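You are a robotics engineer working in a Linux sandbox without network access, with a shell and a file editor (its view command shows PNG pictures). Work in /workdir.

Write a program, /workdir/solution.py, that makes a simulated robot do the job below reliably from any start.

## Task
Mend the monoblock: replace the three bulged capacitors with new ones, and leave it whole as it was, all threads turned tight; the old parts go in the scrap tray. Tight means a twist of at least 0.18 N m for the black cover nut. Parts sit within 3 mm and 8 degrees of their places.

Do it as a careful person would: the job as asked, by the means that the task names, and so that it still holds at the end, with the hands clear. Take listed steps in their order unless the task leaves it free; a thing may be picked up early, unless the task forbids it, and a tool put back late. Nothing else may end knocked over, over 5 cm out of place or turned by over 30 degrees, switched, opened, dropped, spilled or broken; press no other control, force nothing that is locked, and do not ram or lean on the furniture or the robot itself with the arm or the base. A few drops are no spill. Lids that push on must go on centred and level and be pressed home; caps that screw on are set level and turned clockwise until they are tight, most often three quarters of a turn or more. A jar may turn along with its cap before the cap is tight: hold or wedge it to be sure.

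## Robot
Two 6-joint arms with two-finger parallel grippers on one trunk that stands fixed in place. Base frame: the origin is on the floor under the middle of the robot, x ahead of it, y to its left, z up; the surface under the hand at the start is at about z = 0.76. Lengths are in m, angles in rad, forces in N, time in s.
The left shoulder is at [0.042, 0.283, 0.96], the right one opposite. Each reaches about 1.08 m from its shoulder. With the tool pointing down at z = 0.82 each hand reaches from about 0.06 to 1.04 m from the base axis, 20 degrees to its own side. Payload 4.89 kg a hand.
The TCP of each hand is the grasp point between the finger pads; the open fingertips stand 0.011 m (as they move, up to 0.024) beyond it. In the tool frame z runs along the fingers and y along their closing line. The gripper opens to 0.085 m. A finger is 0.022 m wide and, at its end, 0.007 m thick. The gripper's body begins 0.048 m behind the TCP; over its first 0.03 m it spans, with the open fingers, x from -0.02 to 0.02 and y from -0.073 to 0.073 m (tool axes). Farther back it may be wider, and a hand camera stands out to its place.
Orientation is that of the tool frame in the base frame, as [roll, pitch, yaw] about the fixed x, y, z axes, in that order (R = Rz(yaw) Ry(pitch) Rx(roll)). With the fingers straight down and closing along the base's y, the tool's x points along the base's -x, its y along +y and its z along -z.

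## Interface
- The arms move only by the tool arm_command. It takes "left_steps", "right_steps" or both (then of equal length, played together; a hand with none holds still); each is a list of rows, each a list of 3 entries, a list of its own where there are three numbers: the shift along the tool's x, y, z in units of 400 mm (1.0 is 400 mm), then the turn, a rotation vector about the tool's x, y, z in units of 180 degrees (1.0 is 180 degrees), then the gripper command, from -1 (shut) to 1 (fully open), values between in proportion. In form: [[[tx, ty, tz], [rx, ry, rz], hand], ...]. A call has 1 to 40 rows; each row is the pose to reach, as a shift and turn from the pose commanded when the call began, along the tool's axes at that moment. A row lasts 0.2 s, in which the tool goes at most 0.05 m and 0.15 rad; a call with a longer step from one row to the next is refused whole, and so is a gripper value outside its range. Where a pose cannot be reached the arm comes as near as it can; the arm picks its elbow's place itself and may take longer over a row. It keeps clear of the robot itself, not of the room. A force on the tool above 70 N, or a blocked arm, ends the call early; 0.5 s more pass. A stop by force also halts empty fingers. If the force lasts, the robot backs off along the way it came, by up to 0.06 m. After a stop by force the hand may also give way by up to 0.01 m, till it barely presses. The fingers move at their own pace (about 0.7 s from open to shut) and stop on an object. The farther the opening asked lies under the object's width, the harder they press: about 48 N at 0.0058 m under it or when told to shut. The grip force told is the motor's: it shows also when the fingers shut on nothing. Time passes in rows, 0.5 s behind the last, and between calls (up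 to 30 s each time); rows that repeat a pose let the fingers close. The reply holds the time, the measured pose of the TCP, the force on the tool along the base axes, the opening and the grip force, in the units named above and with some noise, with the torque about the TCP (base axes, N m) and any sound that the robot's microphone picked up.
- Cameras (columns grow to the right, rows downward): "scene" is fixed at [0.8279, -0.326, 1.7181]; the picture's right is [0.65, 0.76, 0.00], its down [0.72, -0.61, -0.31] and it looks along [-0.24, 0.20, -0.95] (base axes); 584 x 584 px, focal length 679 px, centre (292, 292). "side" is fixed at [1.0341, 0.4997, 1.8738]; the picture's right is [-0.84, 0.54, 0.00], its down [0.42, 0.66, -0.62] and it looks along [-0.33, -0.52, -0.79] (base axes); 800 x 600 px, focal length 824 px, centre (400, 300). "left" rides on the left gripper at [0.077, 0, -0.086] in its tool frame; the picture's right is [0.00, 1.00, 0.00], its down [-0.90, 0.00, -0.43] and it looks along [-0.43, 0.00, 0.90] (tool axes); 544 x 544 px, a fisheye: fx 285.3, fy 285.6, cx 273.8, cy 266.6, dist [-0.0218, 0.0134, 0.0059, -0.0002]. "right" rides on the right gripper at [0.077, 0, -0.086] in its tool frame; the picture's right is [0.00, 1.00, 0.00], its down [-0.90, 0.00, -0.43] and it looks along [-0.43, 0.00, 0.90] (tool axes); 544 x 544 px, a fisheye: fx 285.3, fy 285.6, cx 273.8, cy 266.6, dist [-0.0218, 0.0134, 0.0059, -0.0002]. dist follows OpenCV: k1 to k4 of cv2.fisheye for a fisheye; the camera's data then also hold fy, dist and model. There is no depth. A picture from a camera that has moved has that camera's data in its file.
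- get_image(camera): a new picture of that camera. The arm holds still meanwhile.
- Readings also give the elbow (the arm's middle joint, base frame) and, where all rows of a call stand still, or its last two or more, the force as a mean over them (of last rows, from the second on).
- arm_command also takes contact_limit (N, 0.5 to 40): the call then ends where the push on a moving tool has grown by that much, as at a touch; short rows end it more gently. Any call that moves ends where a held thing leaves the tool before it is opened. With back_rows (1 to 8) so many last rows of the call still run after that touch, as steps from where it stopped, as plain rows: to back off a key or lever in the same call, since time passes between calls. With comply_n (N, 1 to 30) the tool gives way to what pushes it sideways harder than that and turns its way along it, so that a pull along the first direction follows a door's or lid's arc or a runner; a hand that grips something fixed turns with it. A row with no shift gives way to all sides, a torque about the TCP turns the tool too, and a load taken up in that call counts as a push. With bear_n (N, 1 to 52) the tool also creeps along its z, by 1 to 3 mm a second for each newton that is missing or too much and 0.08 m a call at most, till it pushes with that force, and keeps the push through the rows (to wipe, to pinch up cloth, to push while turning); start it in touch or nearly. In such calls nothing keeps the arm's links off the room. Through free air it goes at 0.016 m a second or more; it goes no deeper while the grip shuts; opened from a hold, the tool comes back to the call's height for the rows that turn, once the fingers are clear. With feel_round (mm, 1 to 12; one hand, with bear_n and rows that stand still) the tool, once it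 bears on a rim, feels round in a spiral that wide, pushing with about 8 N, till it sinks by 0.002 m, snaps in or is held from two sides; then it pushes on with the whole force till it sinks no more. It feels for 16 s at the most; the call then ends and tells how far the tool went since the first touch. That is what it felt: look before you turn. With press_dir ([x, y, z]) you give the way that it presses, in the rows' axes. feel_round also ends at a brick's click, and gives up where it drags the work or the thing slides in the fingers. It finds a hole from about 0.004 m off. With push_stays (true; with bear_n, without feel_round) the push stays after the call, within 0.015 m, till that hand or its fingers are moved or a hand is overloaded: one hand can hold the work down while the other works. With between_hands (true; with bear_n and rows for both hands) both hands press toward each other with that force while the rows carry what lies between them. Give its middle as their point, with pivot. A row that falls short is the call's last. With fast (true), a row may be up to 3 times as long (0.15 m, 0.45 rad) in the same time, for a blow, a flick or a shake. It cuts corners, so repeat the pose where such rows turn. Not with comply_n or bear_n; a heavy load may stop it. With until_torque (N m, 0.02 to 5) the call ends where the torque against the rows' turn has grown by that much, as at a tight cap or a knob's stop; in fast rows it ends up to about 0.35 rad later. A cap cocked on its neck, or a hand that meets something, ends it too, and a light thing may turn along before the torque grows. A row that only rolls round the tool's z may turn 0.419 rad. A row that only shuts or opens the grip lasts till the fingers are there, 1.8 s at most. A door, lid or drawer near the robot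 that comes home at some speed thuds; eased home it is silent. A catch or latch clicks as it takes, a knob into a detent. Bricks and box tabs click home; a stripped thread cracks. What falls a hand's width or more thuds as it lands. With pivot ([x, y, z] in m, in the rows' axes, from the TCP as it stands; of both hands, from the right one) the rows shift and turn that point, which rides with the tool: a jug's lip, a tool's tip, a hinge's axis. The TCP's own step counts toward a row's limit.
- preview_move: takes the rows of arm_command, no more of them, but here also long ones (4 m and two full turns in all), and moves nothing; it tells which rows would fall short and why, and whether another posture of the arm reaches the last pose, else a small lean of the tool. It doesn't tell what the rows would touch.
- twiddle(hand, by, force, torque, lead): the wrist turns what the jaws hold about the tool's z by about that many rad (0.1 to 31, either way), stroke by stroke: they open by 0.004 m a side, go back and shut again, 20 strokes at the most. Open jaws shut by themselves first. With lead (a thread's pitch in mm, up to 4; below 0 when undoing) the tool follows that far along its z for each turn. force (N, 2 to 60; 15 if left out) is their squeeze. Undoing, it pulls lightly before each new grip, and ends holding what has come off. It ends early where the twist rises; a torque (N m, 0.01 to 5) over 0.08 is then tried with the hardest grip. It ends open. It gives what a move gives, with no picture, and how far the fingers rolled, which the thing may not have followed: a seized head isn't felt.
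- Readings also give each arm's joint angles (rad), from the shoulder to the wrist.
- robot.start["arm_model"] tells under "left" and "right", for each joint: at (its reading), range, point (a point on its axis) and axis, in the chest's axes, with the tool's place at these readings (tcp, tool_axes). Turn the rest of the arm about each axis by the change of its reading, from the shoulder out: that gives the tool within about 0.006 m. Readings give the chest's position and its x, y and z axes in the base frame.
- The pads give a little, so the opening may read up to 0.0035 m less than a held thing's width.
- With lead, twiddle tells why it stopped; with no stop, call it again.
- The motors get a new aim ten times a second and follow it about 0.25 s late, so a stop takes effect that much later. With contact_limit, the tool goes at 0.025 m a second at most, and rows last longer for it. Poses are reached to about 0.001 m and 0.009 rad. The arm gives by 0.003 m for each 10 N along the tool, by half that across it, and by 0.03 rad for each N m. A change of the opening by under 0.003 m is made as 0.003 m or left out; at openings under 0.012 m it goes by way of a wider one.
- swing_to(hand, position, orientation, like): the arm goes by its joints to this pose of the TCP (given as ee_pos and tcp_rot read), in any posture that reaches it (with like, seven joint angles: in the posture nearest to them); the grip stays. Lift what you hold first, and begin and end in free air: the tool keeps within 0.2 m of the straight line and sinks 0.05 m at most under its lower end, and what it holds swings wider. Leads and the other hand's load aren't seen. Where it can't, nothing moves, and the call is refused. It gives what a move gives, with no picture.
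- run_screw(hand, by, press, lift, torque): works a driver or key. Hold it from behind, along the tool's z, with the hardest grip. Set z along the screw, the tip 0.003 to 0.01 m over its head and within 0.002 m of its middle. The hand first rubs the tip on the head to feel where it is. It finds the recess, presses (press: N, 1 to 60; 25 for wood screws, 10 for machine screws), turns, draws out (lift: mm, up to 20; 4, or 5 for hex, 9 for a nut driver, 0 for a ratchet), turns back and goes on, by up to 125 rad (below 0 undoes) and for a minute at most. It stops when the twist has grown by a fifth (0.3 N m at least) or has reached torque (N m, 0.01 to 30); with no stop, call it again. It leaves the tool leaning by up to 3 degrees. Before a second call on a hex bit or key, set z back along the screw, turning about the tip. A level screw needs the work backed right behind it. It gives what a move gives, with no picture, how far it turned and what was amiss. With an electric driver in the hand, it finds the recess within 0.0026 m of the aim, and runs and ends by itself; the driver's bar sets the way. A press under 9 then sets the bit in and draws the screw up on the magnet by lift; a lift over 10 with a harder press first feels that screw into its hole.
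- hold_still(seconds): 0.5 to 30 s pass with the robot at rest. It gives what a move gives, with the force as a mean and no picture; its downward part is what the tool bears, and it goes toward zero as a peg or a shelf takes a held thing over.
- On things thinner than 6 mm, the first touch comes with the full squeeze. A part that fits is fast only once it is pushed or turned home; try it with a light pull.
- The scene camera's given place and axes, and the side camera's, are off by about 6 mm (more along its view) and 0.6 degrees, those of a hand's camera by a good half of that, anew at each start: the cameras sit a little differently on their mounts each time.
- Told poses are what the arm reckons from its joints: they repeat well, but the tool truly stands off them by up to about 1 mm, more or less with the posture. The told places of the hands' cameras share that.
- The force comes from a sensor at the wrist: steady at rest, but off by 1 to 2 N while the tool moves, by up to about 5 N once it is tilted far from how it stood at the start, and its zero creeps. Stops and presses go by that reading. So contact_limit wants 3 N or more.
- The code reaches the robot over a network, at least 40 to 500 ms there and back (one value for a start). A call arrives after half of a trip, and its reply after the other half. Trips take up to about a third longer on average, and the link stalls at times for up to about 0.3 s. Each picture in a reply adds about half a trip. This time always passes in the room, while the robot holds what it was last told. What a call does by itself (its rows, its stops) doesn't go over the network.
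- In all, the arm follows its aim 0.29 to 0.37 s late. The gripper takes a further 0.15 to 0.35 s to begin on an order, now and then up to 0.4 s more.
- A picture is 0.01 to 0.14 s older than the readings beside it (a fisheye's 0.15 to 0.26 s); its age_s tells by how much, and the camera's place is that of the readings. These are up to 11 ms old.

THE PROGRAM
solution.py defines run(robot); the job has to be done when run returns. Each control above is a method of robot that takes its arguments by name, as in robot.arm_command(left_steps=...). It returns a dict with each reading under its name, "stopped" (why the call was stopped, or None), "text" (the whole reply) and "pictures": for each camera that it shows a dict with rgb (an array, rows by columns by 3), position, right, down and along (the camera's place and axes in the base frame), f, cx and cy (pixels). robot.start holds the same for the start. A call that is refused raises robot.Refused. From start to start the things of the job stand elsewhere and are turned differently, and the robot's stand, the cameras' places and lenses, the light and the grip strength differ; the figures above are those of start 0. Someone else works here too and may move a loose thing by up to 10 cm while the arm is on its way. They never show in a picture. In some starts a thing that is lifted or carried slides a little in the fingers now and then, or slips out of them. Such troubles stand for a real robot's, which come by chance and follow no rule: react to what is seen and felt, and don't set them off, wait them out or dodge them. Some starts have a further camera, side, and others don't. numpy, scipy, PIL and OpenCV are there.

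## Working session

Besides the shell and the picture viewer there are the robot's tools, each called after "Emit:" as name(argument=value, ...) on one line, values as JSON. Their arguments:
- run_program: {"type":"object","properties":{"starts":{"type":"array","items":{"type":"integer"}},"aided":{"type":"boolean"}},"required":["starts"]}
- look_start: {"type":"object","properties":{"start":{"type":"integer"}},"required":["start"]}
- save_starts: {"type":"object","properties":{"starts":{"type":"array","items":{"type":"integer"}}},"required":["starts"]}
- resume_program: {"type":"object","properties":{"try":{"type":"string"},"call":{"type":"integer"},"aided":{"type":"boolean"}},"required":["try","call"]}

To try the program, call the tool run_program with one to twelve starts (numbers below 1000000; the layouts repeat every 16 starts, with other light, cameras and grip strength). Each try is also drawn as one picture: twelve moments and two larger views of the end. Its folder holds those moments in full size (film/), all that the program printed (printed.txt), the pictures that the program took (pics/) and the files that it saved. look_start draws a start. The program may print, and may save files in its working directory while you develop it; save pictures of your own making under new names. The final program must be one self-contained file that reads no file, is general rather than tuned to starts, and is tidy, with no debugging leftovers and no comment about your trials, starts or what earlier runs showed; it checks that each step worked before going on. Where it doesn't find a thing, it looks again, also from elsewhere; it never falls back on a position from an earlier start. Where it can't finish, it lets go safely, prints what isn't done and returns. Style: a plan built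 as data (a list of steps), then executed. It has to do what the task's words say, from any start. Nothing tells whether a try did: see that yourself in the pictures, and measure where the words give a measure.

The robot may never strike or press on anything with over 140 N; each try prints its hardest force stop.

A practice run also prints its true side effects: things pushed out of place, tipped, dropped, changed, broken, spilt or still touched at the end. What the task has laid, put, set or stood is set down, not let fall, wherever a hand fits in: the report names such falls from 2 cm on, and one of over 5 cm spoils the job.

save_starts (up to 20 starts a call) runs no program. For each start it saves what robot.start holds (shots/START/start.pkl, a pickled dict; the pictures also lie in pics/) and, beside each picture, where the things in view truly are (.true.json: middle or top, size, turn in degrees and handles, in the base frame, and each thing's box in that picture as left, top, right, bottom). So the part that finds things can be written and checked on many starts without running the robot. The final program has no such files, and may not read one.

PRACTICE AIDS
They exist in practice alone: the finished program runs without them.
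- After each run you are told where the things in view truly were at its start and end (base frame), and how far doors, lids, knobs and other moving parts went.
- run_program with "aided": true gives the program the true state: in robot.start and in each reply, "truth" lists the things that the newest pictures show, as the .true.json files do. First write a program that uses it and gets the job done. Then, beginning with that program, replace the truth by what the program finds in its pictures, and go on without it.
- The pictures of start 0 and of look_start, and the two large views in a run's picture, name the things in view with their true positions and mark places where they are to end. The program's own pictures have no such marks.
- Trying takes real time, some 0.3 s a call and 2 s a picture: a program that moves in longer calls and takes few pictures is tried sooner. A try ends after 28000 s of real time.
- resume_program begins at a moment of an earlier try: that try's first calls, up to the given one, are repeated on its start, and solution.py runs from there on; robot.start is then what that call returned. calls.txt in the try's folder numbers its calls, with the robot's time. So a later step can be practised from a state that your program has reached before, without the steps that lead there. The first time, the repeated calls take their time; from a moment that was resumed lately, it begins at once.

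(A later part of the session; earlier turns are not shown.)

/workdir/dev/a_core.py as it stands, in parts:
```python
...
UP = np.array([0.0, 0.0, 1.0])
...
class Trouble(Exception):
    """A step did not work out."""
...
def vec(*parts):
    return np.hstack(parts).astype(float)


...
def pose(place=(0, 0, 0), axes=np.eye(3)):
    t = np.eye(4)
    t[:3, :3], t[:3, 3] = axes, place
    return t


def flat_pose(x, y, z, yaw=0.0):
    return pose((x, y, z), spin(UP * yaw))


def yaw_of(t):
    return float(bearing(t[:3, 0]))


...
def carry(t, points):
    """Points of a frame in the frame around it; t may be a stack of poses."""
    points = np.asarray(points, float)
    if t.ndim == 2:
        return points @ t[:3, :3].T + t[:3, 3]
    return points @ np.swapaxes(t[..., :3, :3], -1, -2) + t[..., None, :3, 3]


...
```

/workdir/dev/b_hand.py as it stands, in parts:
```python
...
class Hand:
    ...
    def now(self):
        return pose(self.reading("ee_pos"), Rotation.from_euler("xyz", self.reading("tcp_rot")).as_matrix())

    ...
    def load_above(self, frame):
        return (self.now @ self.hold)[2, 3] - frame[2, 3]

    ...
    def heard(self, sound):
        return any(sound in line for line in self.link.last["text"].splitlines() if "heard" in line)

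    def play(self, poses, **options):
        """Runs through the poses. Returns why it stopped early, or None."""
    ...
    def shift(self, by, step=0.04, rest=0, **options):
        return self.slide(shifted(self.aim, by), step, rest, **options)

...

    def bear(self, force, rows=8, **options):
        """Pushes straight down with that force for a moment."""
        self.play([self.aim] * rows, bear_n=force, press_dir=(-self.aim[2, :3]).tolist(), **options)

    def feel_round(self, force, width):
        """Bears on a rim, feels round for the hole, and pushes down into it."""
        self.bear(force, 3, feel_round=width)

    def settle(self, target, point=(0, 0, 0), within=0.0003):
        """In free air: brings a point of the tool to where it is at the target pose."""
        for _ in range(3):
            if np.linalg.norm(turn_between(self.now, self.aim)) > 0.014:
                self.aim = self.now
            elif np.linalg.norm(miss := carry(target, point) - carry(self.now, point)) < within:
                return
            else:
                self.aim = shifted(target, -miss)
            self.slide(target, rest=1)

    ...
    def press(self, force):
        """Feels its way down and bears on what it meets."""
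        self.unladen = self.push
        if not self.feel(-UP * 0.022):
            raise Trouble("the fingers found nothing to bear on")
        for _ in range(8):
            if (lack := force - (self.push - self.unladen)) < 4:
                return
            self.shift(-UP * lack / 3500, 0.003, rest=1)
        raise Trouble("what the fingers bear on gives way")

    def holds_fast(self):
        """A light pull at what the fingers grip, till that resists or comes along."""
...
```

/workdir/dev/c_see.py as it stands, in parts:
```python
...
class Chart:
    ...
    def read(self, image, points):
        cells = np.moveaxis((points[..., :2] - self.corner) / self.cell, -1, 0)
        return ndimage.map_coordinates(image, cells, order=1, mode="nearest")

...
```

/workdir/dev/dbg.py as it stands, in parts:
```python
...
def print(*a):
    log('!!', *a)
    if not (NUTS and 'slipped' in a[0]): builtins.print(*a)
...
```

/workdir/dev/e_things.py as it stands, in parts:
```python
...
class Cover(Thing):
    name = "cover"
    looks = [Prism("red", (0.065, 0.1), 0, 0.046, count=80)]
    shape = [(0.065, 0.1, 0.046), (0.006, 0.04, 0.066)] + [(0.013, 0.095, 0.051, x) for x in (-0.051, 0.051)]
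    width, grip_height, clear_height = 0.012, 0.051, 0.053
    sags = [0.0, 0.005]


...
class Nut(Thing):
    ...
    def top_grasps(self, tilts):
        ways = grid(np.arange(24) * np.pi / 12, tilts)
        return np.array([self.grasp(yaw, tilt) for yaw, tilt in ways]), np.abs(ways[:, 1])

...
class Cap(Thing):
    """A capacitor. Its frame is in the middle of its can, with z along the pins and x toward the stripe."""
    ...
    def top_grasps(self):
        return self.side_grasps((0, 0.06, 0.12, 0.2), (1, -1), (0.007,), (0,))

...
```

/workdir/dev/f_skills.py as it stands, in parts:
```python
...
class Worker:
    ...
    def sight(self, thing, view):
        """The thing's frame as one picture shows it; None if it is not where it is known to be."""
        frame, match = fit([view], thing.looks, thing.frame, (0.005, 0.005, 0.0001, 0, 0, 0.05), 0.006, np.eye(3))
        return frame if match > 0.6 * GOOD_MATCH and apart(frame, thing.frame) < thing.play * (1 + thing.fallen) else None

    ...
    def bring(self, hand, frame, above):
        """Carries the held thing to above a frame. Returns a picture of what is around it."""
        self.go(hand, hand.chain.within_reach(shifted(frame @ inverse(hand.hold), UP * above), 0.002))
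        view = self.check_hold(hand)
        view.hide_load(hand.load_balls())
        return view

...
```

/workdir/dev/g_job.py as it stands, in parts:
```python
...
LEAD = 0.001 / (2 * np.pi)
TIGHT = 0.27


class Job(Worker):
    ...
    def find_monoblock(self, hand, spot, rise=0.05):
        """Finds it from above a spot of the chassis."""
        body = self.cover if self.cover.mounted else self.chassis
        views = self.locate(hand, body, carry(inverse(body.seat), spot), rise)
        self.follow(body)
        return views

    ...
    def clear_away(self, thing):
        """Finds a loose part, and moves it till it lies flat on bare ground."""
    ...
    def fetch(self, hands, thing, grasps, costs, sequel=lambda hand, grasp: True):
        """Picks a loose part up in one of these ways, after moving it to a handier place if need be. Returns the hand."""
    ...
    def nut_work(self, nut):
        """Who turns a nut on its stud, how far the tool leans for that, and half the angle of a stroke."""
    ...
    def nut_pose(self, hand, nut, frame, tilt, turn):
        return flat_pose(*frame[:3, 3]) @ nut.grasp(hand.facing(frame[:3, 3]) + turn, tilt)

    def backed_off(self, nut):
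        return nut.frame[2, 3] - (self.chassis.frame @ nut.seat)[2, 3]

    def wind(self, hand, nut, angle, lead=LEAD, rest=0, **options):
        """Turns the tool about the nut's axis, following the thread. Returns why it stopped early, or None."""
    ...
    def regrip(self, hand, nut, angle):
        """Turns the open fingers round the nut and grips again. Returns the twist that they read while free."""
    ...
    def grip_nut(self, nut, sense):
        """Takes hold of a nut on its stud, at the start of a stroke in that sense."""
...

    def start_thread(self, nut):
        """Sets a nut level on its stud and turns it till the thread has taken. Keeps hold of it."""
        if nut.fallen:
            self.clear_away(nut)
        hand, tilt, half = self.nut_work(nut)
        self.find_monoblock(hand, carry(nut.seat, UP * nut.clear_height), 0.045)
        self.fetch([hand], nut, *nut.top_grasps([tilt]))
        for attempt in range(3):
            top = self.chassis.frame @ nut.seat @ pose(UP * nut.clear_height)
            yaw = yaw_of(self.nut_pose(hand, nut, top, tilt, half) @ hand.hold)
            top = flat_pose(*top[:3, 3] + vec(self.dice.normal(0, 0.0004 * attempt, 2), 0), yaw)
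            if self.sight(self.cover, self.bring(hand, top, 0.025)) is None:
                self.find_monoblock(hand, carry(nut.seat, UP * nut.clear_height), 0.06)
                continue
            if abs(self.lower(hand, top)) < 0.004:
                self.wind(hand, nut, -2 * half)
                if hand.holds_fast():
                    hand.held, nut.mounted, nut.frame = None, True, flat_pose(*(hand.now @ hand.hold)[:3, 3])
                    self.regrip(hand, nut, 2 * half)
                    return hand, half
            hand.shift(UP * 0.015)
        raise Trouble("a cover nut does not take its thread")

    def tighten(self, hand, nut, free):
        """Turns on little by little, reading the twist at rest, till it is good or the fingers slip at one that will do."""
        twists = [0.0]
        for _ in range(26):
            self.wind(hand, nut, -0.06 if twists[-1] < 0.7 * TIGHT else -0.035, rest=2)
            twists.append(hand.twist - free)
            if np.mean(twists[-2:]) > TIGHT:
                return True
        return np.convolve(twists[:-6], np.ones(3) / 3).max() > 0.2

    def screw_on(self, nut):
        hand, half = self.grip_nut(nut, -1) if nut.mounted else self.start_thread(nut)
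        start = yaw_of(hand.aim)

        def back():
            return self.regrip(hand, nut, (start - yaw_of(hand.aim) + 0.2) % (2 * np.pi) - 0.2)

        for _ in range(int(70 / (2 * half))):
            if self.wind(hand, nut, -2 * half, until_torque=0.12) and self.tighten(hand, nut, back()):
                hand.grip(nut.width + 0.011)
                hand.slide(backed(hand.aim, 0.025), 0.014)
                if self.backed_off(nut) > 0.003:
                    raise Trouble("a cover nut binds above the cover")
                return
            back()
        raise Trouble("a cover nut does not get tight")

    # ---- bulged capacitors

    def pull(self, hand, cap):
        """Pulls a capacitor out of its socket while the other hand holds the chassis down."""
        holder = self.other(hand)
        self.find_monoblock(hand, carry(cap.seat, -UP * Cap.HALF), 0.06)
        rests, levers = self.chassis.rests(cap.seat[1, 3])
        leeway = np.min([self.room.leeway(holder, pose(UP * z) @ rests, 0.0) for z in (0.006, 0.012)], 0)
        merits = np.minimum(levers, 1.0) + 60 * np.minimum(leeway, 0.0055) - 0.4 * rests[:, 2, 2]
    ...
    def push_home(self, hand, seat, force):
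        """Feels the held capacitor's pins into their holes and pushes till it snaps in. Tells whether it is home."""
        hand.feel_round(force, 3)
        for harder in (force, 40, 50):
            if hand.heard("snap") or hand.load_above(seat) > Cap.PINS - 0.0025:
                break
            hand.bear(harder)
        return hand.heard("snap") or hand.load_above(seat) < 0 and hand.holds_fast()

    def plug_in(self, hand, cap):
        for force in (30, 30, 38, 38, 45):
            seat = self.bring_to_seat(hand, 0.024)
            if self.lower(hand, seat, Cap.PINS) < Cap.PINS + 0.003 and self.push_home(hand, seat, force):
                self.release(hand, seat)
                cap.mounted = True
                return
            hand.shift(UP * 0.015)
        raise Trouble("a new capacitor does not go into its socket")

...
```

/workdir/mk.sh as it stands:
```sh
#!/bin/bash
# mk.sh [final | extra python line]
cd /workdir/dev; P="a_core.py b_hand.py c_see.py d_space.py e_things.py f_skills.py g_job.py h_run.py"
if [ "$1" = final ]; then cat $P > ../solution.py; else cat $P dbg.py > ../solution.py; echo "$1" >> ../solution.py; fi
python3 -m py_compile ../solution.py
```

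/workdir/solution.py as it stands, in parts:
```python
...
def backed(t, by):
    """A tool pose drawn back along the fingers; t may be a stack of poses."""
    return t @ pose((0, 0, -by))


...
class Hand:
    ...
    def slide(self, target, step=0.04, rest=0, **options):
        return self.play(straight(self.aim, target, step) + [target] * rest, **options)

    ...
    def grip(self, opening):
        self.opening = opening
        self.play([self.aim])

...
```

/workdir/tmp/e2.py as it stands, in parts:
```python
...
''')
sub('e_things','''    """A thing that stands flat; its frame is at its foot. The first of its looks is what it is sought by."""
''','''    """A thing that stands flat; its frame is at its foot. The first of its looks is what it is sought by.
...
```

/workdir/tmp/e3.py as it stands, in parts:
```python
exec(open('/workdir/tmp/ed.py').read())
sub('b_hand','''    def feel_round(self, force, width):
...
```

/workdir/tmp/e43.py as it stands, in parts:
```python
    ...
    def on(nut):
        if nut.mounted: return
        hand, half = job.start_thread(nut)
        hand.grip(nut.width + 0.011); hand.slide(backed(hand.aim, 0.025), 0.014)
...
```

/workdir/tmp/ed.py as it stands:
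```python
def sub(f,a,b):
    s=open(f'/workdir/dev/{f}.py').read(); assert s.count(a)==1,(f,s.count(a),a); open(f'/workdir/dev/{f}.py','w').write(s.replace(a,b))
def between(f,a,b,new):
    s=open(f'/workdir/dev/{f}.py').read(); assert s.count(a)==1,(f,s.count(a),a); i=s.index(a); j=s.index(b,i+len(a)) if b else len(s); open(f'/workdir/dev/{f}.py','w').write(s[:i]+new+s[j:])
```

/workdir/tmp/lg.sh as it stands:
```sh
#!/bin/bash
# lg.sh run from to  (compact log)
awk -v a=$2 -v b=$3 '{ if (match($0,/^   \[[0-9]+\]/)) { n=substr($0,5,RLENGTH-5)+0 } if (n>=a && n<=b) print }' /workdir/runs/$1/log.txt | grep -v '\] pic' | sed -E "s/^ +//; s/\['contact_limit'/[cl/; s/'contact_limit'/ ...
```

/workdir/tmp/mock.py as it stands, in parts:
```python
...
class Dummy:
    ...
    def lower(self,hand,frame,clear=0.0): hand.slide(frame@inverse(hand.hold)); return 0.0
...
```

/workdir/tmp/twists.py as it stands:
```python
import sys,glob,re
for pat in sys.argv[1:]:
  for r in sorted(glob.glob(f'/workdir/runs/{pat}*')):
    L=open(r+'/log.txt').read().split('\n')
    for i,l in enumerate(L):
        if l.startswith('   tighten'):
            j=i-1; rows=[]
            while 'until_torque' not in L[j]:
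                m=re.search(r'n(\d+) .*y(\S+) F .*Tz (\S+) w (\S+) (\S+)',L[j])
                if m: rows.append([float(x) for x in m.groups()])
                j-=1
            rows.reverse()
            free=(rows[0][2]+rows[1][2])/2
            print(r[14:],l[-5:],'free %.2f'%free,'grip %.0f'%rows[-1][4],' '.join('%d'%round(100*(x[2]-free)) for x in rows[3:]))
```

```bash
cd /workdir && bash tmp/lg.sh 038_start32 392 400; echo; bash tmp/lg.sh 038_start64 548 566;  echo; bash tmp/lg.sh 038_start54 474 512
```

```text
[392] 716.9 R n14 0.7597 0.0325 0.8320 y-0.775 F 0.7 -0.5 1.0 Tz -0.02 w 0.0249 26.0 {cl: 3.0} STOP7 the force on the tool changed by as much
lower right <0.7600 0.0315 0.8087 y90.1> 0.0070 -> 0.0063 
[393] 727.0 R n3 0.7575 0.0323 0.8284 y-0.781 F 0.8 -0.1 2.1 Tz 0.0 w 0.0249 25.8 {'bear_n': 30, 'feel_round': 3} ['the right tool went since the firs
[394] 729.4 R n8 0.7587 0.0321 0.8218 y-0.781 F -4.2 -4.5 24.8 Tz -0.01 w 0.0249 26.7 {'bear_n': 30} ['heard: snap']
push_home right <0.7600 0.0315 0.8087 y90.1> 30 -> True 
[395] 730.3 R n1 0.7587 0.0321 0.8218 y-0.781 F -3.9 -4.4 24.9 Tz -0.01 w 0.0249 26.0  
[396] 732.1 R n1 0.7592 0.0322 0.8210 y-0.781 F 0.4 -0.5 0.9 Tz 0.01 w 0.0369 0.1  
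[397] 733.5 R n3 0.7551 0.0321 0.8477 y-0.782 F 0.5 -0.3 0.2 Tz -0.01 w 0.0369 0.1  
[398] 735.9 R n8 0.7605 0.0311 0.8841 y-1.425 F 0.1 -0.5 0.3 Tz -0.01 w 0.0849 0.0  
[400] 738.0 R n6 0.7605 0.0312 0.8842 y0.571 F 0.0 -0.7 0.8 Tz 0.01 w 0.0849 0.1  

[548] 1018.9 R n1 0.7612 -0.0504 0.8487 y-2.357 F 0.5 0.0 0.4 Tz 0.0 w 0.0244 27.7  
[549] 1020.3 R n3 0.7612 -0.0502 0.8371 y-2.357 F 0.2 -0.3 0.7 Tz 0.01 w 0.0244 27.4 {cl: 5} 
[550] 1021.5 R n2 0.7612 -0.0502 0.8371 y-2.357 F 0.0 -0.2 0.6 Tz 0.01 w 0.0244 28.2  
[551] 1022.7 R n2 0.7612 -0.0502 0.8371 y-2.357 F 0.2 -0.3 0.7 Tz 0.02 w 0.0244 27.7  
[552] 1023.9 R n2 0.7612 -0.0502 0.8371 y-2.357 F 0.3 0.0 0.6 Tz 0.01 w 0.0244 28.0  
[553] 1026.1 R n14 0.7614 -0.0513 0.8315 y-2.357 F 0.8 -0.6 1.8 Tz 0.01 w 0.0244 28.2 {cl: 3.0} STOP8 the force on the tool changed by as much
lower right <0.7593 -0.0518 0.8081 y90.2> 0.0070 -> 0.0062 
[554] 1038.7 R n3 0.7634 -0.0479 0.8182 y-2.297 F 0.9 -0.1 2.3 Tz 0.06 w 0.0249 26.5 {'bear_n': 30, 'feel_round': 3} ['the right tool went since the f
[555] 1041.1 R n8 0.7633 -0.0479 0.8181 y-2.299 F -9.4 -3.7 29.6 Tz 0.07 w 0.0249 26.5 {'bear_n': 30} 
[556] 1043.5 R n8 0.7634 -0.0479 0.8181 y-2.297 F -11.8 -4.6 39.4 Tz 0.16 w 0.0249 27.0 {'bear_n': 40} 
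[557] 1045.9 R n8 0.7636 -0.0478 0.8180 y-2.298 F -16.3 -5.5 51.1 Tz 0.11 w 0.0249 26.9 {'bear_n': 50} 
[558] 1047.3 R n3 0.7638 -0.0476 0.8180 y-2.298 F -11.4 -5.3 43.2 Tz 0.05 w 0.0249 26.7  
[559] 1048.7 R n3 0.7639 -0.0474 0.8181 y-2.298 F -14.0 -4.7 43.4 Tz 0.27 w 0.0249 26.7  
[560] 1050.1 R n3 0.7639 -0.0474 0.8182 y-2.298 F -13.0 -1.6 41.2 Tz 0.35 w 0.0249 26.6  
[561] 1051.1 R n1 0.7639 -0.0474 0.8182 y-2.298 F -14.6 -2.7 47.8 Tz 0.17 w 0.0249 26.2  
holds_fast -> True 
push_home right <0.7593 -0.0518 0.8081 y90.2> 30 -> True 
[562] 1052.1 R n1 0.7639 -0.0473 0.8183 y-2.297 F -9.3 -10.5 46.9 Tz -0.06 w 0.0249 27.4  
[563] 1054.4 R n1 0.7641 -0.0473 0.8183 y-2.297 F 0.3 -0.1 0.6 Tz 0.0 w 0.0371 0.0  
[564] 1055.8 R n3 0.7645 -0.0467 0.8326 y-2.297 F 0.6 -0.4 0.1 Tz -0.02 w 0.0371 0.1  
[565] 1058.4 R n9 0.7602 -0.0515 0.8833 y-1.516 F 0.5 -0.3 0.6 Tz -0.01 w 0.0847 0.1  

[474] 830.3 R n17 0.7633 -0.0055 0.8483 y0.788 F 0.6 -0.4 -0.3 Tz 0.01 w 0.0244 33.3  
hold new capacitor match 0.72 shift [-0.91 -0.07  0.49] turn [ 0.    0.47 -0.  ]
sight chassis<0.7379 -0.0092 0.7716 y0.1> -> <0.7379 -0.0090 0.7717 y0.1> m0.79
[476] 831.4 R n1 0.7622 -0.0059 0.8482 y0.788 F 0.8 -0.6 -0.2 Tz 0.0 w 0.0244 33.4  
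[477] 832.7 R n3 0.7622 -0.0057 0.8371 y0.788 F 0.4 -0.8 -0.3 Tz 0.0 w 0.0244 33.7 {cl: 5} 
[478] 833.8 R n2 0.7627 -0.0074 0.8371 y0.788 F 0.3 -0.1 -0.3 Tz 0.01 w 0.0244 33.6  
[479] 834.9 R n2 0.7613 -0.0067 0.8368 y0.788 F 0.6 -0.4 -0.6 Tz 0.0 w 0.0244 33.4  
[480] 836.0 R n2 0.7621 -0.0064 0.8368 y0.788 F 0.2 -0.4 -0.5 Tz 0.02 w 0.0244 33.6  
[481] 837.7 R n14 0.7620 -0.0067 0.8323 y0.787 F -1.2 -0.1 0.5 Tz -0.01 w 0.0244 33.5 {cl: 3.0} STOP5 the force on the tool changed by as much
lower right <0.7599 -0.0092 0.8086 y90.1> 0.0070 -> 0.0073 
[482] 855.0 R n3 0.7617 -0.0074 0.8316 y0.752 F 6.6 0.4 8.9 Tz -0.11 w 0.0244 33.8 {'bear_n': 30, 'feel_round': 3} ['the right tool went since the fir
push_home right <0.7599 -0.0092 0.8086 y90.1> 30 -> False 
[483] 855.9 R n1 0.7587 -0.0076 0.8417 y0.774 F 0.6 -0.6 -0.5 Tz -0.01 w 0.0244 33.4  
[484] 857.8 R n6 0.7617 -0.0072 0.8493 y0.774 F 0.6 -0.2 0.5 Tz 0.01 w 0.0244 33.7  
hold new capacitor match 0.75 shift [-0.44 -0.05  0.5 ] turn [ 0.   -0.64  0.  ]
sight chassis<0.7379 -0.0092 0.7716 y0.1> -> <0.7379 -0.0090 0.7717 y0.1> m0.84
[486] 858.9 R n1 0.7617 -0.0070 0.8493 y0.774 F 0.3 -0.4 0.2 Tz 0.01 w 0.0244 33.4  
[487] 860.2 R n3 0.7618 -0.0070 0.8374 y0.774 F 0.2 -0.3 0.1 Tz 0.01 w 0.0244 33.5 {cl: 5} 
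[488] 862.1 R n14 0.7616 -0.0066 0.8321 y0.773 F -0.5 0.1 0.5 Tz -0.01 w 0.0248 33.3 {cl: 3.0} STOP7 the force on the tool changed by as much
lower right <0.7599 -0.0092 0.8086 y90.1> 0.0070 -> 0.0066 
[489] 880.5 R n3 0.7618 -0.0131 0.8305 y0.728 F -1.4 0.2 3.1 Tz 0.0 w 0.0248 33.6 {'bear_n': 30, 'feel_round': 3} ['the right tool went since the firs
push_home right <0.7599 -0.0092 0.8086 y90.1> 30 -> False 
[490] 881.4 R n1 0.7611 -0.0131 0.8450 y0.730 F 0.4 -0.1 -0.7 Tz -0.01 w 0.0248 33.1  
[491] 883.3 R n6 0.7616 -0.0067 0.8484 y0.789 F 0.3 -0.4 -0.5 Tz 0.0 w 0.0248 33.8  
hold new capacitor match 0.77 shift [-0.37 -0.05  0.35] turn [ 0.   -1.22  0.  ]
sight chassis<0.7379 -0.0092 0.7716 y0.1> -> <0.7382 -0.0091 0.7717 y0.1> m0.86
[493] 884.4 R n1 0.7616 -0.0067 0.8484 y0.789 F 0.6 -0.2 -0.4 Tz 0.01 w 0.0248 32.9  
[494] 885.7 R n3 0.7617 -0.0067 0.8372 y0.789 F 0.0 -0.4 -0.2 Tz 0.01 w 0.0248 33.4 {cl: 5} 
[495] 886.8 R n2 0.7619 -0.0065 0.8379 y0.789 F 0.4 -0.4 0.0 Tz 0.01 w 0.0248 33.4  
[496] 887.9 R n2 0.7620 -0.0075 0.8380 y0.788 F 0.7 -0.3 -0.6 Tz 0.01 w 0.0248 32.4  
[497] 889.0 R n2 0.7620 -0.0074 0.8378 y0.789 F 0.4 -0.1 -0.3 Tz 0.01 w 0.0248 34.1  
[498] 890.9 R n14 0.7619 -0.0068 0.8318 y0.789 F -0.6 -0.2 -0.1 Tz -0.02 w 0.0248 33.1 {cl: 3.0} STOP7 the force on the tool changed by as much
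lower right <0.7599 -0.0092 0.8086 y90.1> 0.0070 -> 0.0060 
[499] 908.2 R n3 0.7578 -0.0114 0.8303 y0.768 F 0.5 -3.8 7.9 Tz 0.01 w 0.0248 33.9 {'bear_n': 38, 'feel_round': 3} ['the right tool went since the fir
push_home right <0.7599 -0.0092 0.8086 y90.1> 38 -> False 
[500] 909.1 R n1 0.7564 -0.0095 0.8404 y0.770 F 0.2 -1.1 0.0 Tz -0.02 w 0.0244 0.2  
[501] 911.1 R n6 0.7622 -0.0068 0.8502 y0.770 F 0.3 -0.4 -0.4 Tz 0.0 w 0.0244 33.3  
hold new capacitor match 0.22 shift [0. 0. 0.] turn [0. 0. 0.]
sight chassis<0.7379 -0.0092 0.7716 y0.1> -> <0.7380 -0.0092 0.7717 y0.1> m0.87
[503] 912.2 R n1 0.7622 -0.0068 0.8501 y0.770 F 0.4 -0.7 -0.2 Tz -0.01 w 0.0244 33.3  
[504] 913.8 R n3 0.7621 -0.0070 0.8409 y0.770 F 0.9 -0.1 0.7 Tz 0.01 w 0.0244 33.6 {cl: 5} STOP3 the force on the tool changed by as much
lower right <0.7599 -0.0092 0.8086 y90.1> 0.0070 -> 0.0152 
[505] 914.7 R n1 0.7627 -0.0068 0.8555 y0.770 F 0.3 -0.9 -0.7 Tz -0.02 w 0.0244 34.4  
[506] 916.6 R n6 0.7624 -0.0067 0.8497 y0.770 F 0.3 -0.3 0.2 Tz -0.01 w 0.0244 33.6  
hold new capacitor match 0.23 shift [0. 0. 0.] turn [0. 0. 0.]
sight chassis<0.7379 -0.0092 0.7716 y0.1> -> <0.7381 -0.0092 0.7717 y0.1> m0.88
[508] 917.7 R n1 0.7623 -0.0067 0.8497 y0.770 F 0.4 -0.6 0.5 Tz -0.02 w 0.0244 33.4  
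[509] 919.3 R n3 0.7621 -0.0071 0.8410 y0.770 F 0.8 -0.2 0.9 Tz 0.01 w 0.0244 33.3 {cl: 5} STOP3 the force on the tool changed by as much
lower right <0.7599 -0.0092 0.8086 y90.1> 0.0070 -> 0.0153 
[510] 920.2 R n1 0.7624 -0.0068 0.8559 y0.770 F 0.4 -0.1 -0.6 Tz 0.0 w 0.0244 33.3  
!! fit a new capacitor: a new capacitor does not go into its socket
hold new capacitor match 0.23 shift [0. 0. 0.] turn [0. 0. 0.]
read_stripe <0.7598 -0.0095 0.8388 y89.2 z[-0.02 -0.04 -1.  ]> -> None 
[512] 924.0 R n14 0.7580 -0.1595 0.8506 y0.770 F 0.6 -0.3 0.4 Tz -0.02 w 0.0244 33.8  
```

```bash
cd /workdir && python3 - <<'EOF'
exec(open('tmp/ed.py').read())
between('b_hand','    def bear(self','    def settle(','''    def bear(self, force, rows=8, **options):
        """Pushes straight down with that force for a moment. Tells whether something snapped in."""
        self.play([self.aim] * rows, bear_n=force, press_dir=(-self.aim[2, :3]).tolist(), **options)
        return self.heard("snap")

    def feel_round(self, force, width):
        """Bears on a rim, feels round for the hole, and pushes down into it. Tells whether something snapped in."""
        return self.bear(force, 3, feel_round=width)

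    def ease(self):
        """Takes the push off what the tool bears on."""
        for _ in range(8):
            if (load := self.push - self.unladen) < 4:
                return
            self.shift(UP * load * GIVE, rest=1)
            self.aim = pose(self.now[:3, 3], self.aim[:3, :3])

''')
sub('b_hand','self.shift(-UP * lack / 3500, 0.003, rest=1)','self.shift(-UP * lack * GIVE, 0.003, rest=1)')
between('g_job','        hand.feel_round(force, 3)\n','    def plug_in(','''        snapped = hand.feel_round(force, 3)
        for harder in (force, 40, 50):
            if not snapped and hand.load_above(seat) < Cap.PINS - 0.0025:
                snapped = hand.bear(harder)
        hand.ease()
        return snapped or hand.load_above(seat) < 0 and hand.holds_fast()

''')
between('g_job','    def start_thread(','    def tighten(','''    def start_thread(self, nut):
        """Sets a nut level on its stud and turns it till the thread has taken. Keeps hold of it."""
        def stud_top(scatter):
            frame = self.chassis.frame @ nut.seat @ pose(vec(self.dice.normal(0, scatter, 2), nut.clear_height))
            return flat_pose(*frame[:3, 3], yaw_of(self.nut_pose(hand, nut, frame, tilt, half) @ hand.hold))

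        if nut.fallen:
            self.clear_away(nut)
        hand, tilt, half = self.nut_work(nut)
        self.find_monoblock(hand, carry(nut.seat, UP * nut.clear_height), 0.045)
        self.fetch([hand], nut, *nut.top_grasps([tilt]))
        for scatter in (0.0, 0.0004, 0.0008):
            if self.sight(self.cover, self.bring(hand, top := stud_top(scatter), 0.025)) is None:
                self.find_monoblock(hand, carry(nut.seat, UP * nut.clear_height), 0.06)
                self.bring(hand, top := stud_top(scatter), 0.025)
            if abs(self.lower(hand, top)) < 0.004:
                self.wind(hand, nut, -2 * half)
                if hand.holds_fast():
                    hand.held, nut.mounted, nut.frame = None, True, flat_pose(*(hand.now @ hand.hold)[:3, 3])
                    self.regrip(hand, nut, 2 * half)
                    return hand, half
            hand.shift(UP * 0.015)
        raise Trouble("a cover nut does not take its thread")

''')
sub('e_things','    sags = [0.0, 0.005]\n','    play, sags = 0.005, [0.0, 0.005]\n')
EOF
sed -n 1,30p dev/a_core.py; cat tmp/mk_all.sh; grep -n "snap\|bear_n" tmp/mock*.py | head
```

```text
"""Mends the monoblock: opens it, swaps its three bulged capacitors for new ones, and closes it tight again.

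The list of steps is built by plan() and executed by run(), at the end of this file.
"""

from itertools import combinations

import cv2
import numpy as np
from scipy import ndimage
from scipy.optimize import least_squares
from scipy.spatial.distance import cdist
from scipy.spatial.transform import Rotation

UP = np.array([0.0, 0.0, 1.0])
QUARTER = np.pi / 2
BOARD_HEIGHT = 0.012
HOVER = 0.04
GOOD_MATCH = 0.3


class Trouble(Exception):
    """A step did not work out."""


# ---------------------------------------------------------------- geometry

def vec(*parts):
    return np.hstack(parts).astype(float)

cd /workdir; (python3 tmp/mock.py 0 1 2 4 7 8 9 > tmp/m1.txt 2>&1 & python3 tmp/mock.py 3 10 11 12 13 14 15 > tmp/m2.txt 2>&1; wait); cat tmp/m1.txt tmp/m2.txt | uniq -c | cut -c5-200
```

```bash
cd /workdir && python3 - <<'EOF'
exec(open('tmp/ed.py').read())
sub('a_core','HOVER = 0.04\n','HOVER = 0.04\nGIVE = 0.000286\n')
EOF
./mk.sh && bash tmp/mk_all.sh; grep -E '^== step (9|15) ' runs/038_start32/log.txt runs/038_start79/log.txt; grep -E '^== step 9 ' runs/038_start54/log.txt
```

```text
  1 === start 0 3
  1   done to 16 calls 335 t 750 cpu 27
  1 === start 1 3
  1   done to 16 calls 336 t 769 cpu 24
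  1 === start 2 3
  1   done to 16 calls 350 t 795 cpu 22
  1 === start 4 3
  1   done to 16 calls 349 t 787 cpu 22
  1 === start 7 3
  1   done to 16 calls 351 t 800 cpu 19
  1 === start 8 3
  1   done to 16 calls 361 t 795 cpu 27
  1 === start 9 3
  1   done to 16 calls 348 t 772 cpu 27
  1 === start 3 3
  1   done to 16 calls 335 t 753 cpu 27
  1 === start 10 3
  1   done to 16 calls 335 t 747 cpu 24
  1 === start 11 3
  1   done to 16 calls 364 t 831 cpu 18
  1 === start 12 3
  1   done to 16 calls 350 t 786 cpu 22
  1 === start 13 3
  1   done to 16 calls 339 t 777 cpu 22
  1 === start 14 3
  1   done to 16 calls 363 t 817 cpu 26
  1 === start 15 3
  1   done to 16 calls 363 t 821 cpu 27
runs/038_start32/log.txt:== step 9 fit a new capacitor call 339 wall 821
runs/038_start32/log.txt:== step 15 screw a cover nut tight call 712 wall 1711
runs/038_start79/log.txt:== step 9 fit a new capacitor call 344 wall 837
runs/038_start79/log.txt:== step 15 screw a cover nut tight call 727 wall 1769
== step 9 fit a new capacitor call 344 wall 827
```

```bash
cd /workdir && rm -rf dev_bak10 && cp -r dev dev_bak10 && ./mk.sh "RESUME=['038_start32/state09.pkl']; STOP=99"
```

```text
(no output)
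```

Emit:
resume_program(try="038_start32", call=339, aided=true)

```text
start 32: the program ran to its end; ended at 1464 s after 461 calls; force stops 0; side effects: none; picture: runs/039_start32/film.png
truly, at the start (base frame, m): finned cover middle [0.738, -0.01, 0.835], turned -90.0 degrees; new capacitor middle [0.645, -0.253, 0.784], turned 47.0 degrees; new capacitor middle [0.845, -0.189, 0.778], turned -49.0 degrees; new capacitor middle [0.646, -0.161, 0.784], turned 46.0 degrees; black cover nut middle [0.738, 0.073, 0.855], turned -90.0 degrees; black cover nut middle [0.738, -0.093, 0.855], turned -90.0 degrees; scrap tray top [0.723, -0.342, 0.776], turned -90.0 degrees; scrap tray middle [0.723, -0.342, 0.784], turned -90.0 degrees; monoblock chassis middle [0.738, -0.006, 0.813], turned -90.0 degrees; teal job board middle [0.708, -0.03, 0.772], turned -90.0 degrees; sponge middle [0.9, -0.32, 0.776]
truly, at the end (base frame, m): finned cover middle [0.737, -0.011, 0.835], turned -90.0 degrees; new capacitor middle [0.76, 0.031, 0.806], turned -90.0 degrees; new capacitor middle [0.76, -0.053, 0.806], turned -90.0 degrees; new capacitor middle [0.76, -0.011, 0.805], turned -90.0 degrees; black cover nut middle [0.737, 0.072, 0.855], turned 16.0 degrees; black cover nut middle [0.738, -0.094, 0.855], turned 41.0 degrees; bulged capacitor middle [0.767, -0.317, 0.789], turned -179.0 degrees; bulged capacitor middle [0.687, -0.316, 0.788], turned 180.0 degrees; bulged capacitor middle [0.73, -0.324, 0.789], turned -179.0 degrees; scrap tray top [0.723, -0.342, 0.776], turned -90.0 degrees; scrap tray middle [0.723, -0.342, 0.784], turned -90.0 degrees
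resumed /038_start32/state09.pkl 0.0015
LEFT 0 t 1464.4
```

```bash
cd /workdir && grep -A9 -E "bear_n': [0-9]+\}" runs/039_start32/log.txt | grep -v pic | sed -E "s/ z\[[^]]*\]//g; s/^ +//" | cut -c1-140; grep -c bear_n runs/039_start32/log.txt; python3 tmp/twists.py 039
```

```text
3
039_start32 True  free 0.01 grip 25 9 1 7 16 21 25 18 17 16 13 8 3 -1 12 22 24 19 18 16 14 8 1 0 9 19 23
039_start32 True  free 0.01 grip 25 2 0 14 20 18 20 22 20 16 14 10 6 0 10 18 20 18 20 14 14 10 5 0 14 24 22
```

```bash
cd /workdir && ./mk.sh "RESUME=['038_start32/state09.pkl']; STOP=11; _fr=Hand.feel_round; Hand.feel_round=lambda s,f,w: _fr(s,9,w)"
```

```text
(no output)
```

Emit:
resume_program(try="038_start32", call=339, aided=true)

```text
start 32: the program ran to its end; ended at 851 s after 133 calls; force stops 0; side effects: none; picture: runs/040_start32/film.png
truly, at the start (base frame, m): finned cover middle [0.738, -0.01, 0.835], turned -90.0 degrees; new capacitor middle [0.645, -0.253, 0.784], turned 47.0 degrees; new capacitor middle [0.845, -0.189, 0.778], turned -49.0 degrees; new capacitor middle [0.646, -0.161, 0.784], turned 46.0 degrees; black cover nut middle [0.738, 0.073, 0.855], turned -90.0 degrees; black cover nut middle [0.738, -0.093, 0.855], turned -90.0 degrees; scrap tray top [0.723, -0.342, 0.776], turned -90.0 degrees; scrap tray middle [0.723, -0.342, 0.784], turned -90.0 degrees; monoblock chassis middle [0.738, -0.006, 0.813], turned -90.0 degrees; teal job board middle [0.708, -0.03, 0.772], turned -90.0 degrees; sponge middle [0.9, -0.32, 0.776]
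truly, at the end (base frame, m): clamp bar middle [0.678, 0.37, 0.768], turned 0.0 degrees; finned cover middle [0.718, 0.24, 0.805], turned -180.0 degrees; new capacitor middle [0.76, 0.032, 0.806], turned -90.0 degrees; new capacitor middle [0.845, -0.189, 0.778], turned -49.0 degrees; new capacitor middle [0.76, -0.01, 0.806], turned -90.0 degrees; black cover nut middle [0.748, 0.15, 0.779], turned -58.0 degrees; black cover nut middle [0.697, 0.15, 0.779], turned -57.0 degrees; bulged capacitor middle [0.767, -0.316, 0.789], turned -179.0 degrees; bulged capacitor middle [0.686, -0.316, 0.788], turned 180.0 degrees; bulged capacitor middle [0.73, -0.323, 0.789], turned -179.0 degrees; scrap tray top [0.723, -0.342, 0.776], turned -90.0 degrees; monoblock chassis middle [0.738, -0.007, 0.813], turned -90.0 degrees; teal job board middle [0.708, -0.03, 0.772], turned -90.0 degrees; insulating tape middle [0.89, -0.05, 0.769], turned -90.0 degrees; pliers middle [0.94, 0.042, 0.768], turned -10.0 degrees; block battery middle [0.87, -0.151, 0.768], turned -80.0 degrees
resumed /038_start32/state09.pkl 0.0014
LEFT 6 t 850.6
```

```bash
cd /workdir && grep -A11 -E "feel_round" runs/040_start32/log.txt | grep -v pic | sed -E "s/ z\[[^]]*\]//g; s/^ +//; s/the right tool went since the first touch//" | cut -c1-170
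```

```text
[393] 725.0 R n3 0.7599 0.0304 0.8301 y-0.787 F 0.8 0.2 0.9 Tz -0.01 w 0.0249 26.4 {'bear_n': 9, 'feel_round': 3} [': [0.0004, -0.0022, -0.001]', 'stopped in row 3 (right
[394] 727.4 R n8 0.7601 0.0310 0.8219 y-0.786 F -3.9 -1.5 25.1 Tz 0.02 w 0.0249 26.6 {'bear_n': 30} ['heard: snap']
[395] 728.6 R n2 0.7601 0.0310 0.8218 y-0.786 F 1.8 1.6 12.4 Tz 0.01 w 0.0249 26.7  
[396] 729.7 R n2 0.7601 0.0310 0.8218 y-0.788 F 0.0 -1.3 7.3 Tz 0.01 w 0.0249 25.7  
[397] 730.9 R n2 0.7601 0.0310 0.8218 y-0.788 F 1.3 -0.1 1.7 Tz 0.01 w 0.0249 26.7  
push_home right <0.7601 0.0314 0.8088 y90.1> 30 -> True 
[398] 731.9 R n1 0.7601 0.0310 0.8218 y-0.788 F 0.9 -0.4 1.2 Tz 0.01 w 0.0249 26.3  
[399] 733.2 R n1 0.7593 0.0310 0.8218 y-0.788 F 0.2 -0.7 0.9 Tz 0.03 w 0.0369 0.0  
[400] 734.6 R n3 0.7597 0.0300 0.8615 y-0.788 F 0.3 -0.4 0.1 Tz -0.01 w 0.0369 0.0  
[401] 737.0 R n8 0.7599 0.0310 0.8830 y-1.428 F 0.4 -0.4 0.0 Tz 0.0 w 0.0849 0.0  
[403] 739.1 R n6 0.7596 0.0308 0.8836 y0.578 F 0.4 -0.3 0.3 Tz -0.01 w 0.0849 0.0  
--
[459] 834.6 R n3 0.7612 -0.0126 0.8279 y-0.795 F 1.2 -0.6 1.6 Tz 0.01 w 0.0249 26.0 {'bear_n': 9, 'feel_round': 3} [': [-0.0009, -0.0002, -0.0024]', 'stopped in row 3 (ri
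[460] 837.0 R n8 0.7618 -0.0124 0.8205 y-0.795 F -1.9 -1.7 25.1 Tz 0.03 w 0.0252 26.9 {'bear_n': 30} ['heard: snap']
[461] 838.2 R n2 0.7618 -0.0124 0.8202 y-0.795 F 1.4 -0.1 11.3 Tz 0.01 w 0.0252 26.2  
[462] 839.3 R n2 0.7617 -0.0125 0.8202 y-0.795 F 2.8 0.7 5.6 Tz 0.01 w 0.0252 26.6  
[463] 840.5 R n2 0.7618 -0.0125 0.8202 y-0.795 F 0.2 -0.4 3.8 Tz 0.01 w 0.0252 26.6  
push_home right <0.7601 -0.0107 0.8088 y90.1> 30 -> True 
[464] 841.5 R n1 0.7618 -0.0125 0.8202 y-0.795 F 0.1 -0.3 4.2 Tz 0.01 w 0.0252 26.1  
[465] 842.8 R n1 0.7622 -0.0127 0.8181 y-0.795 F 0.8 -0.6 0.6 Tz 0.03 w 0.0375 0.0  
[466] 844.2 R n3 0.7632 -0.0157 0.8585 y-0.795 F 0.8 -0.2 -0.2 Tz 0.02 w 0.0375 0.0  
[467] 846.4 R n7 0.7600 -0.0109 0.8822 y-1.468 F 1.1 -0.3 0.2 Tz 0.01 w 0.0852 0.0  
[469] 848.5 R n6 0.7599 -0.0108 0.8822 y0.533 F 0.7 -0.7 0.1 Tz 0.01 w 0.0852 0.1  
```

```bash
cd /workdir && python3 - <<'EOF'
exec(open('tmp/ed.py').read())
sub('g_job','TIGHT = 0.27\n','ENOUGH_TWIST, AMPLE_TWIST = 0.2, 0.27\n')
between('g_job','    def tighten(','    # ---- bulged','''    def tighten(self, hand, nut, free):
        """Turns on little by little, reading the twist at rest, till it is ample or the fingers slip. Returns the twist reached."""
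        twists = [0.0]
        for _ in range(26):
            self.wind(hand, nut, -0.06 if twists[-1] < 0.7 * AMPLE_TWIST else -0.035, rest=2)
            twists.append(hand.twist - free)
            if (twist := np.mean(twists[-2:])) > AMPLE_TWIST:
                return twist
        return np.convolve(twists[:-6], np.ones(3) / 3).max()

    def screw_on(self, nut):
        hand, half = self.grip_nut(nut, -1) if nut.mounted else self.start_thread(nut)
        start = yaw_of(hand.aim)

        def back():
            return self.regrip(hand, nut, (start - yaw_of(hand.aim) + 0.2) % (2 * np.pi) - 0.2)

        for _ in range(int(70 / (2 * half))):
            if self.wind(hand, nut, -2 * half, until_torque=0.12) and (twist := self.tighten(hand, nut, back())) > ENOUGH_TWIST:
                hand.grip(nut.width + 0.011)
                hand.slide(backed(hand.aim, 0.025), 0.014)
                if self.backed_off(nut) > 0.003:
                    raise Trouble("a cover nut binds above the cover")
                print(f"A cover nut is tight, at {twist:.2f} N m.")
                return
            back()
        raise Trouble("a cover nut does not get tight")

''')
EOF
grep -n "TIGHT" dev/*.py tmp/mock.py; sed -n '/def wind/,/def grip_nut/p' dev/g_job.py; ./mk.sh final && python3 -m pyflakes solution.py; python3 tmp/mock.py 0 11 | cut -c1-200; cp solution.py final_v2.py; wc -l solution.py; awk '{ if (length($0)>m) m=length($0) } END {print m}' solution.py
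```

```text
    def wind(self, hand, nut, angle, lead=LEAD, rest=0, **options):
        """Turns the tool about the nut's axis, following the thread. Returns why it stopped early, or None."""
        start, before = hand.aim, hand.now
        rolls = start[2, 2] < -0.9995 and abs(hand.hold[0, 3]) < 0.0012
        centre = carry(start, (0, 0, 0) if rolls else hand.hold[:3, 3])
        turns = vec(np.linspace(0, angle, int(abs(angle) / (0.4 if rolls else 0.14)) + 2)[1:], [angle] * rest)
        stopped = hand.play([shifted(swivelled(start, centre, turn), UP * lead * turn) for turn in turns], **options)
        if nut.frame is not None:
            nut.frame = shifted(nut.frame, UP * lead * (angle + wrap(yaw_of(hand.now) - yaw_of(before) - angle)))
        return stopped

    def regrip(self, hand, nut, angle):
        """Turns the open fingers round the nut and grips again. Returns the twist that they read while free."""
        hand.grip(nut.width + 0.009)
        free = hand.twist
        self.wind(hand, nut, angle, 0.0)
        free, hand.unladen = (free + hand.twist) / 2, hand.push
        if not hand.pinch(nut.width):
            raise Trouble("the fingers have lost the cover nut")
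        return free

    def grip_nut(self, nut, sense):
=== start 0 3
A cover nut is tight, at 1.00 N m.
A cover nut is tight, at 1.00 N m.
  done to 16 calls 335 t 750 cpu 25
=== start 11 3
A cover nut is tight, at 1.00 N m.
A cover nut is tight, at 1.00 N m.
  done to 16 calls 364 t 832 cpu 19
2172 solution.py
144
python3.13: No module named pyflakes
```

```bash
cd /workdir && grep -nE "open\(|pickle|truth|debug|start [0-9]|trial|TODO|import " solution.py; grep -n "print(" solution.py; cmp solution.py final_v2.py
```

```text
6:from itertools import combinations
8:import cv2
9:import numpy as np
10:from scipy import ndimage
11:from scipy.optimize import least_squares
12:from scipy.spatial.distance import cdist
13:from scipy.spatial.transform import Rotation
1909:                print(f"A cover nut is tight, at {twist:.2f} N m.")
2149:        print(f"{name}: {trouble}")
2170:        print("Not done:", "; ".join(name for name, *_ in steps))
2172:        print("The monoblock is mended.")
```

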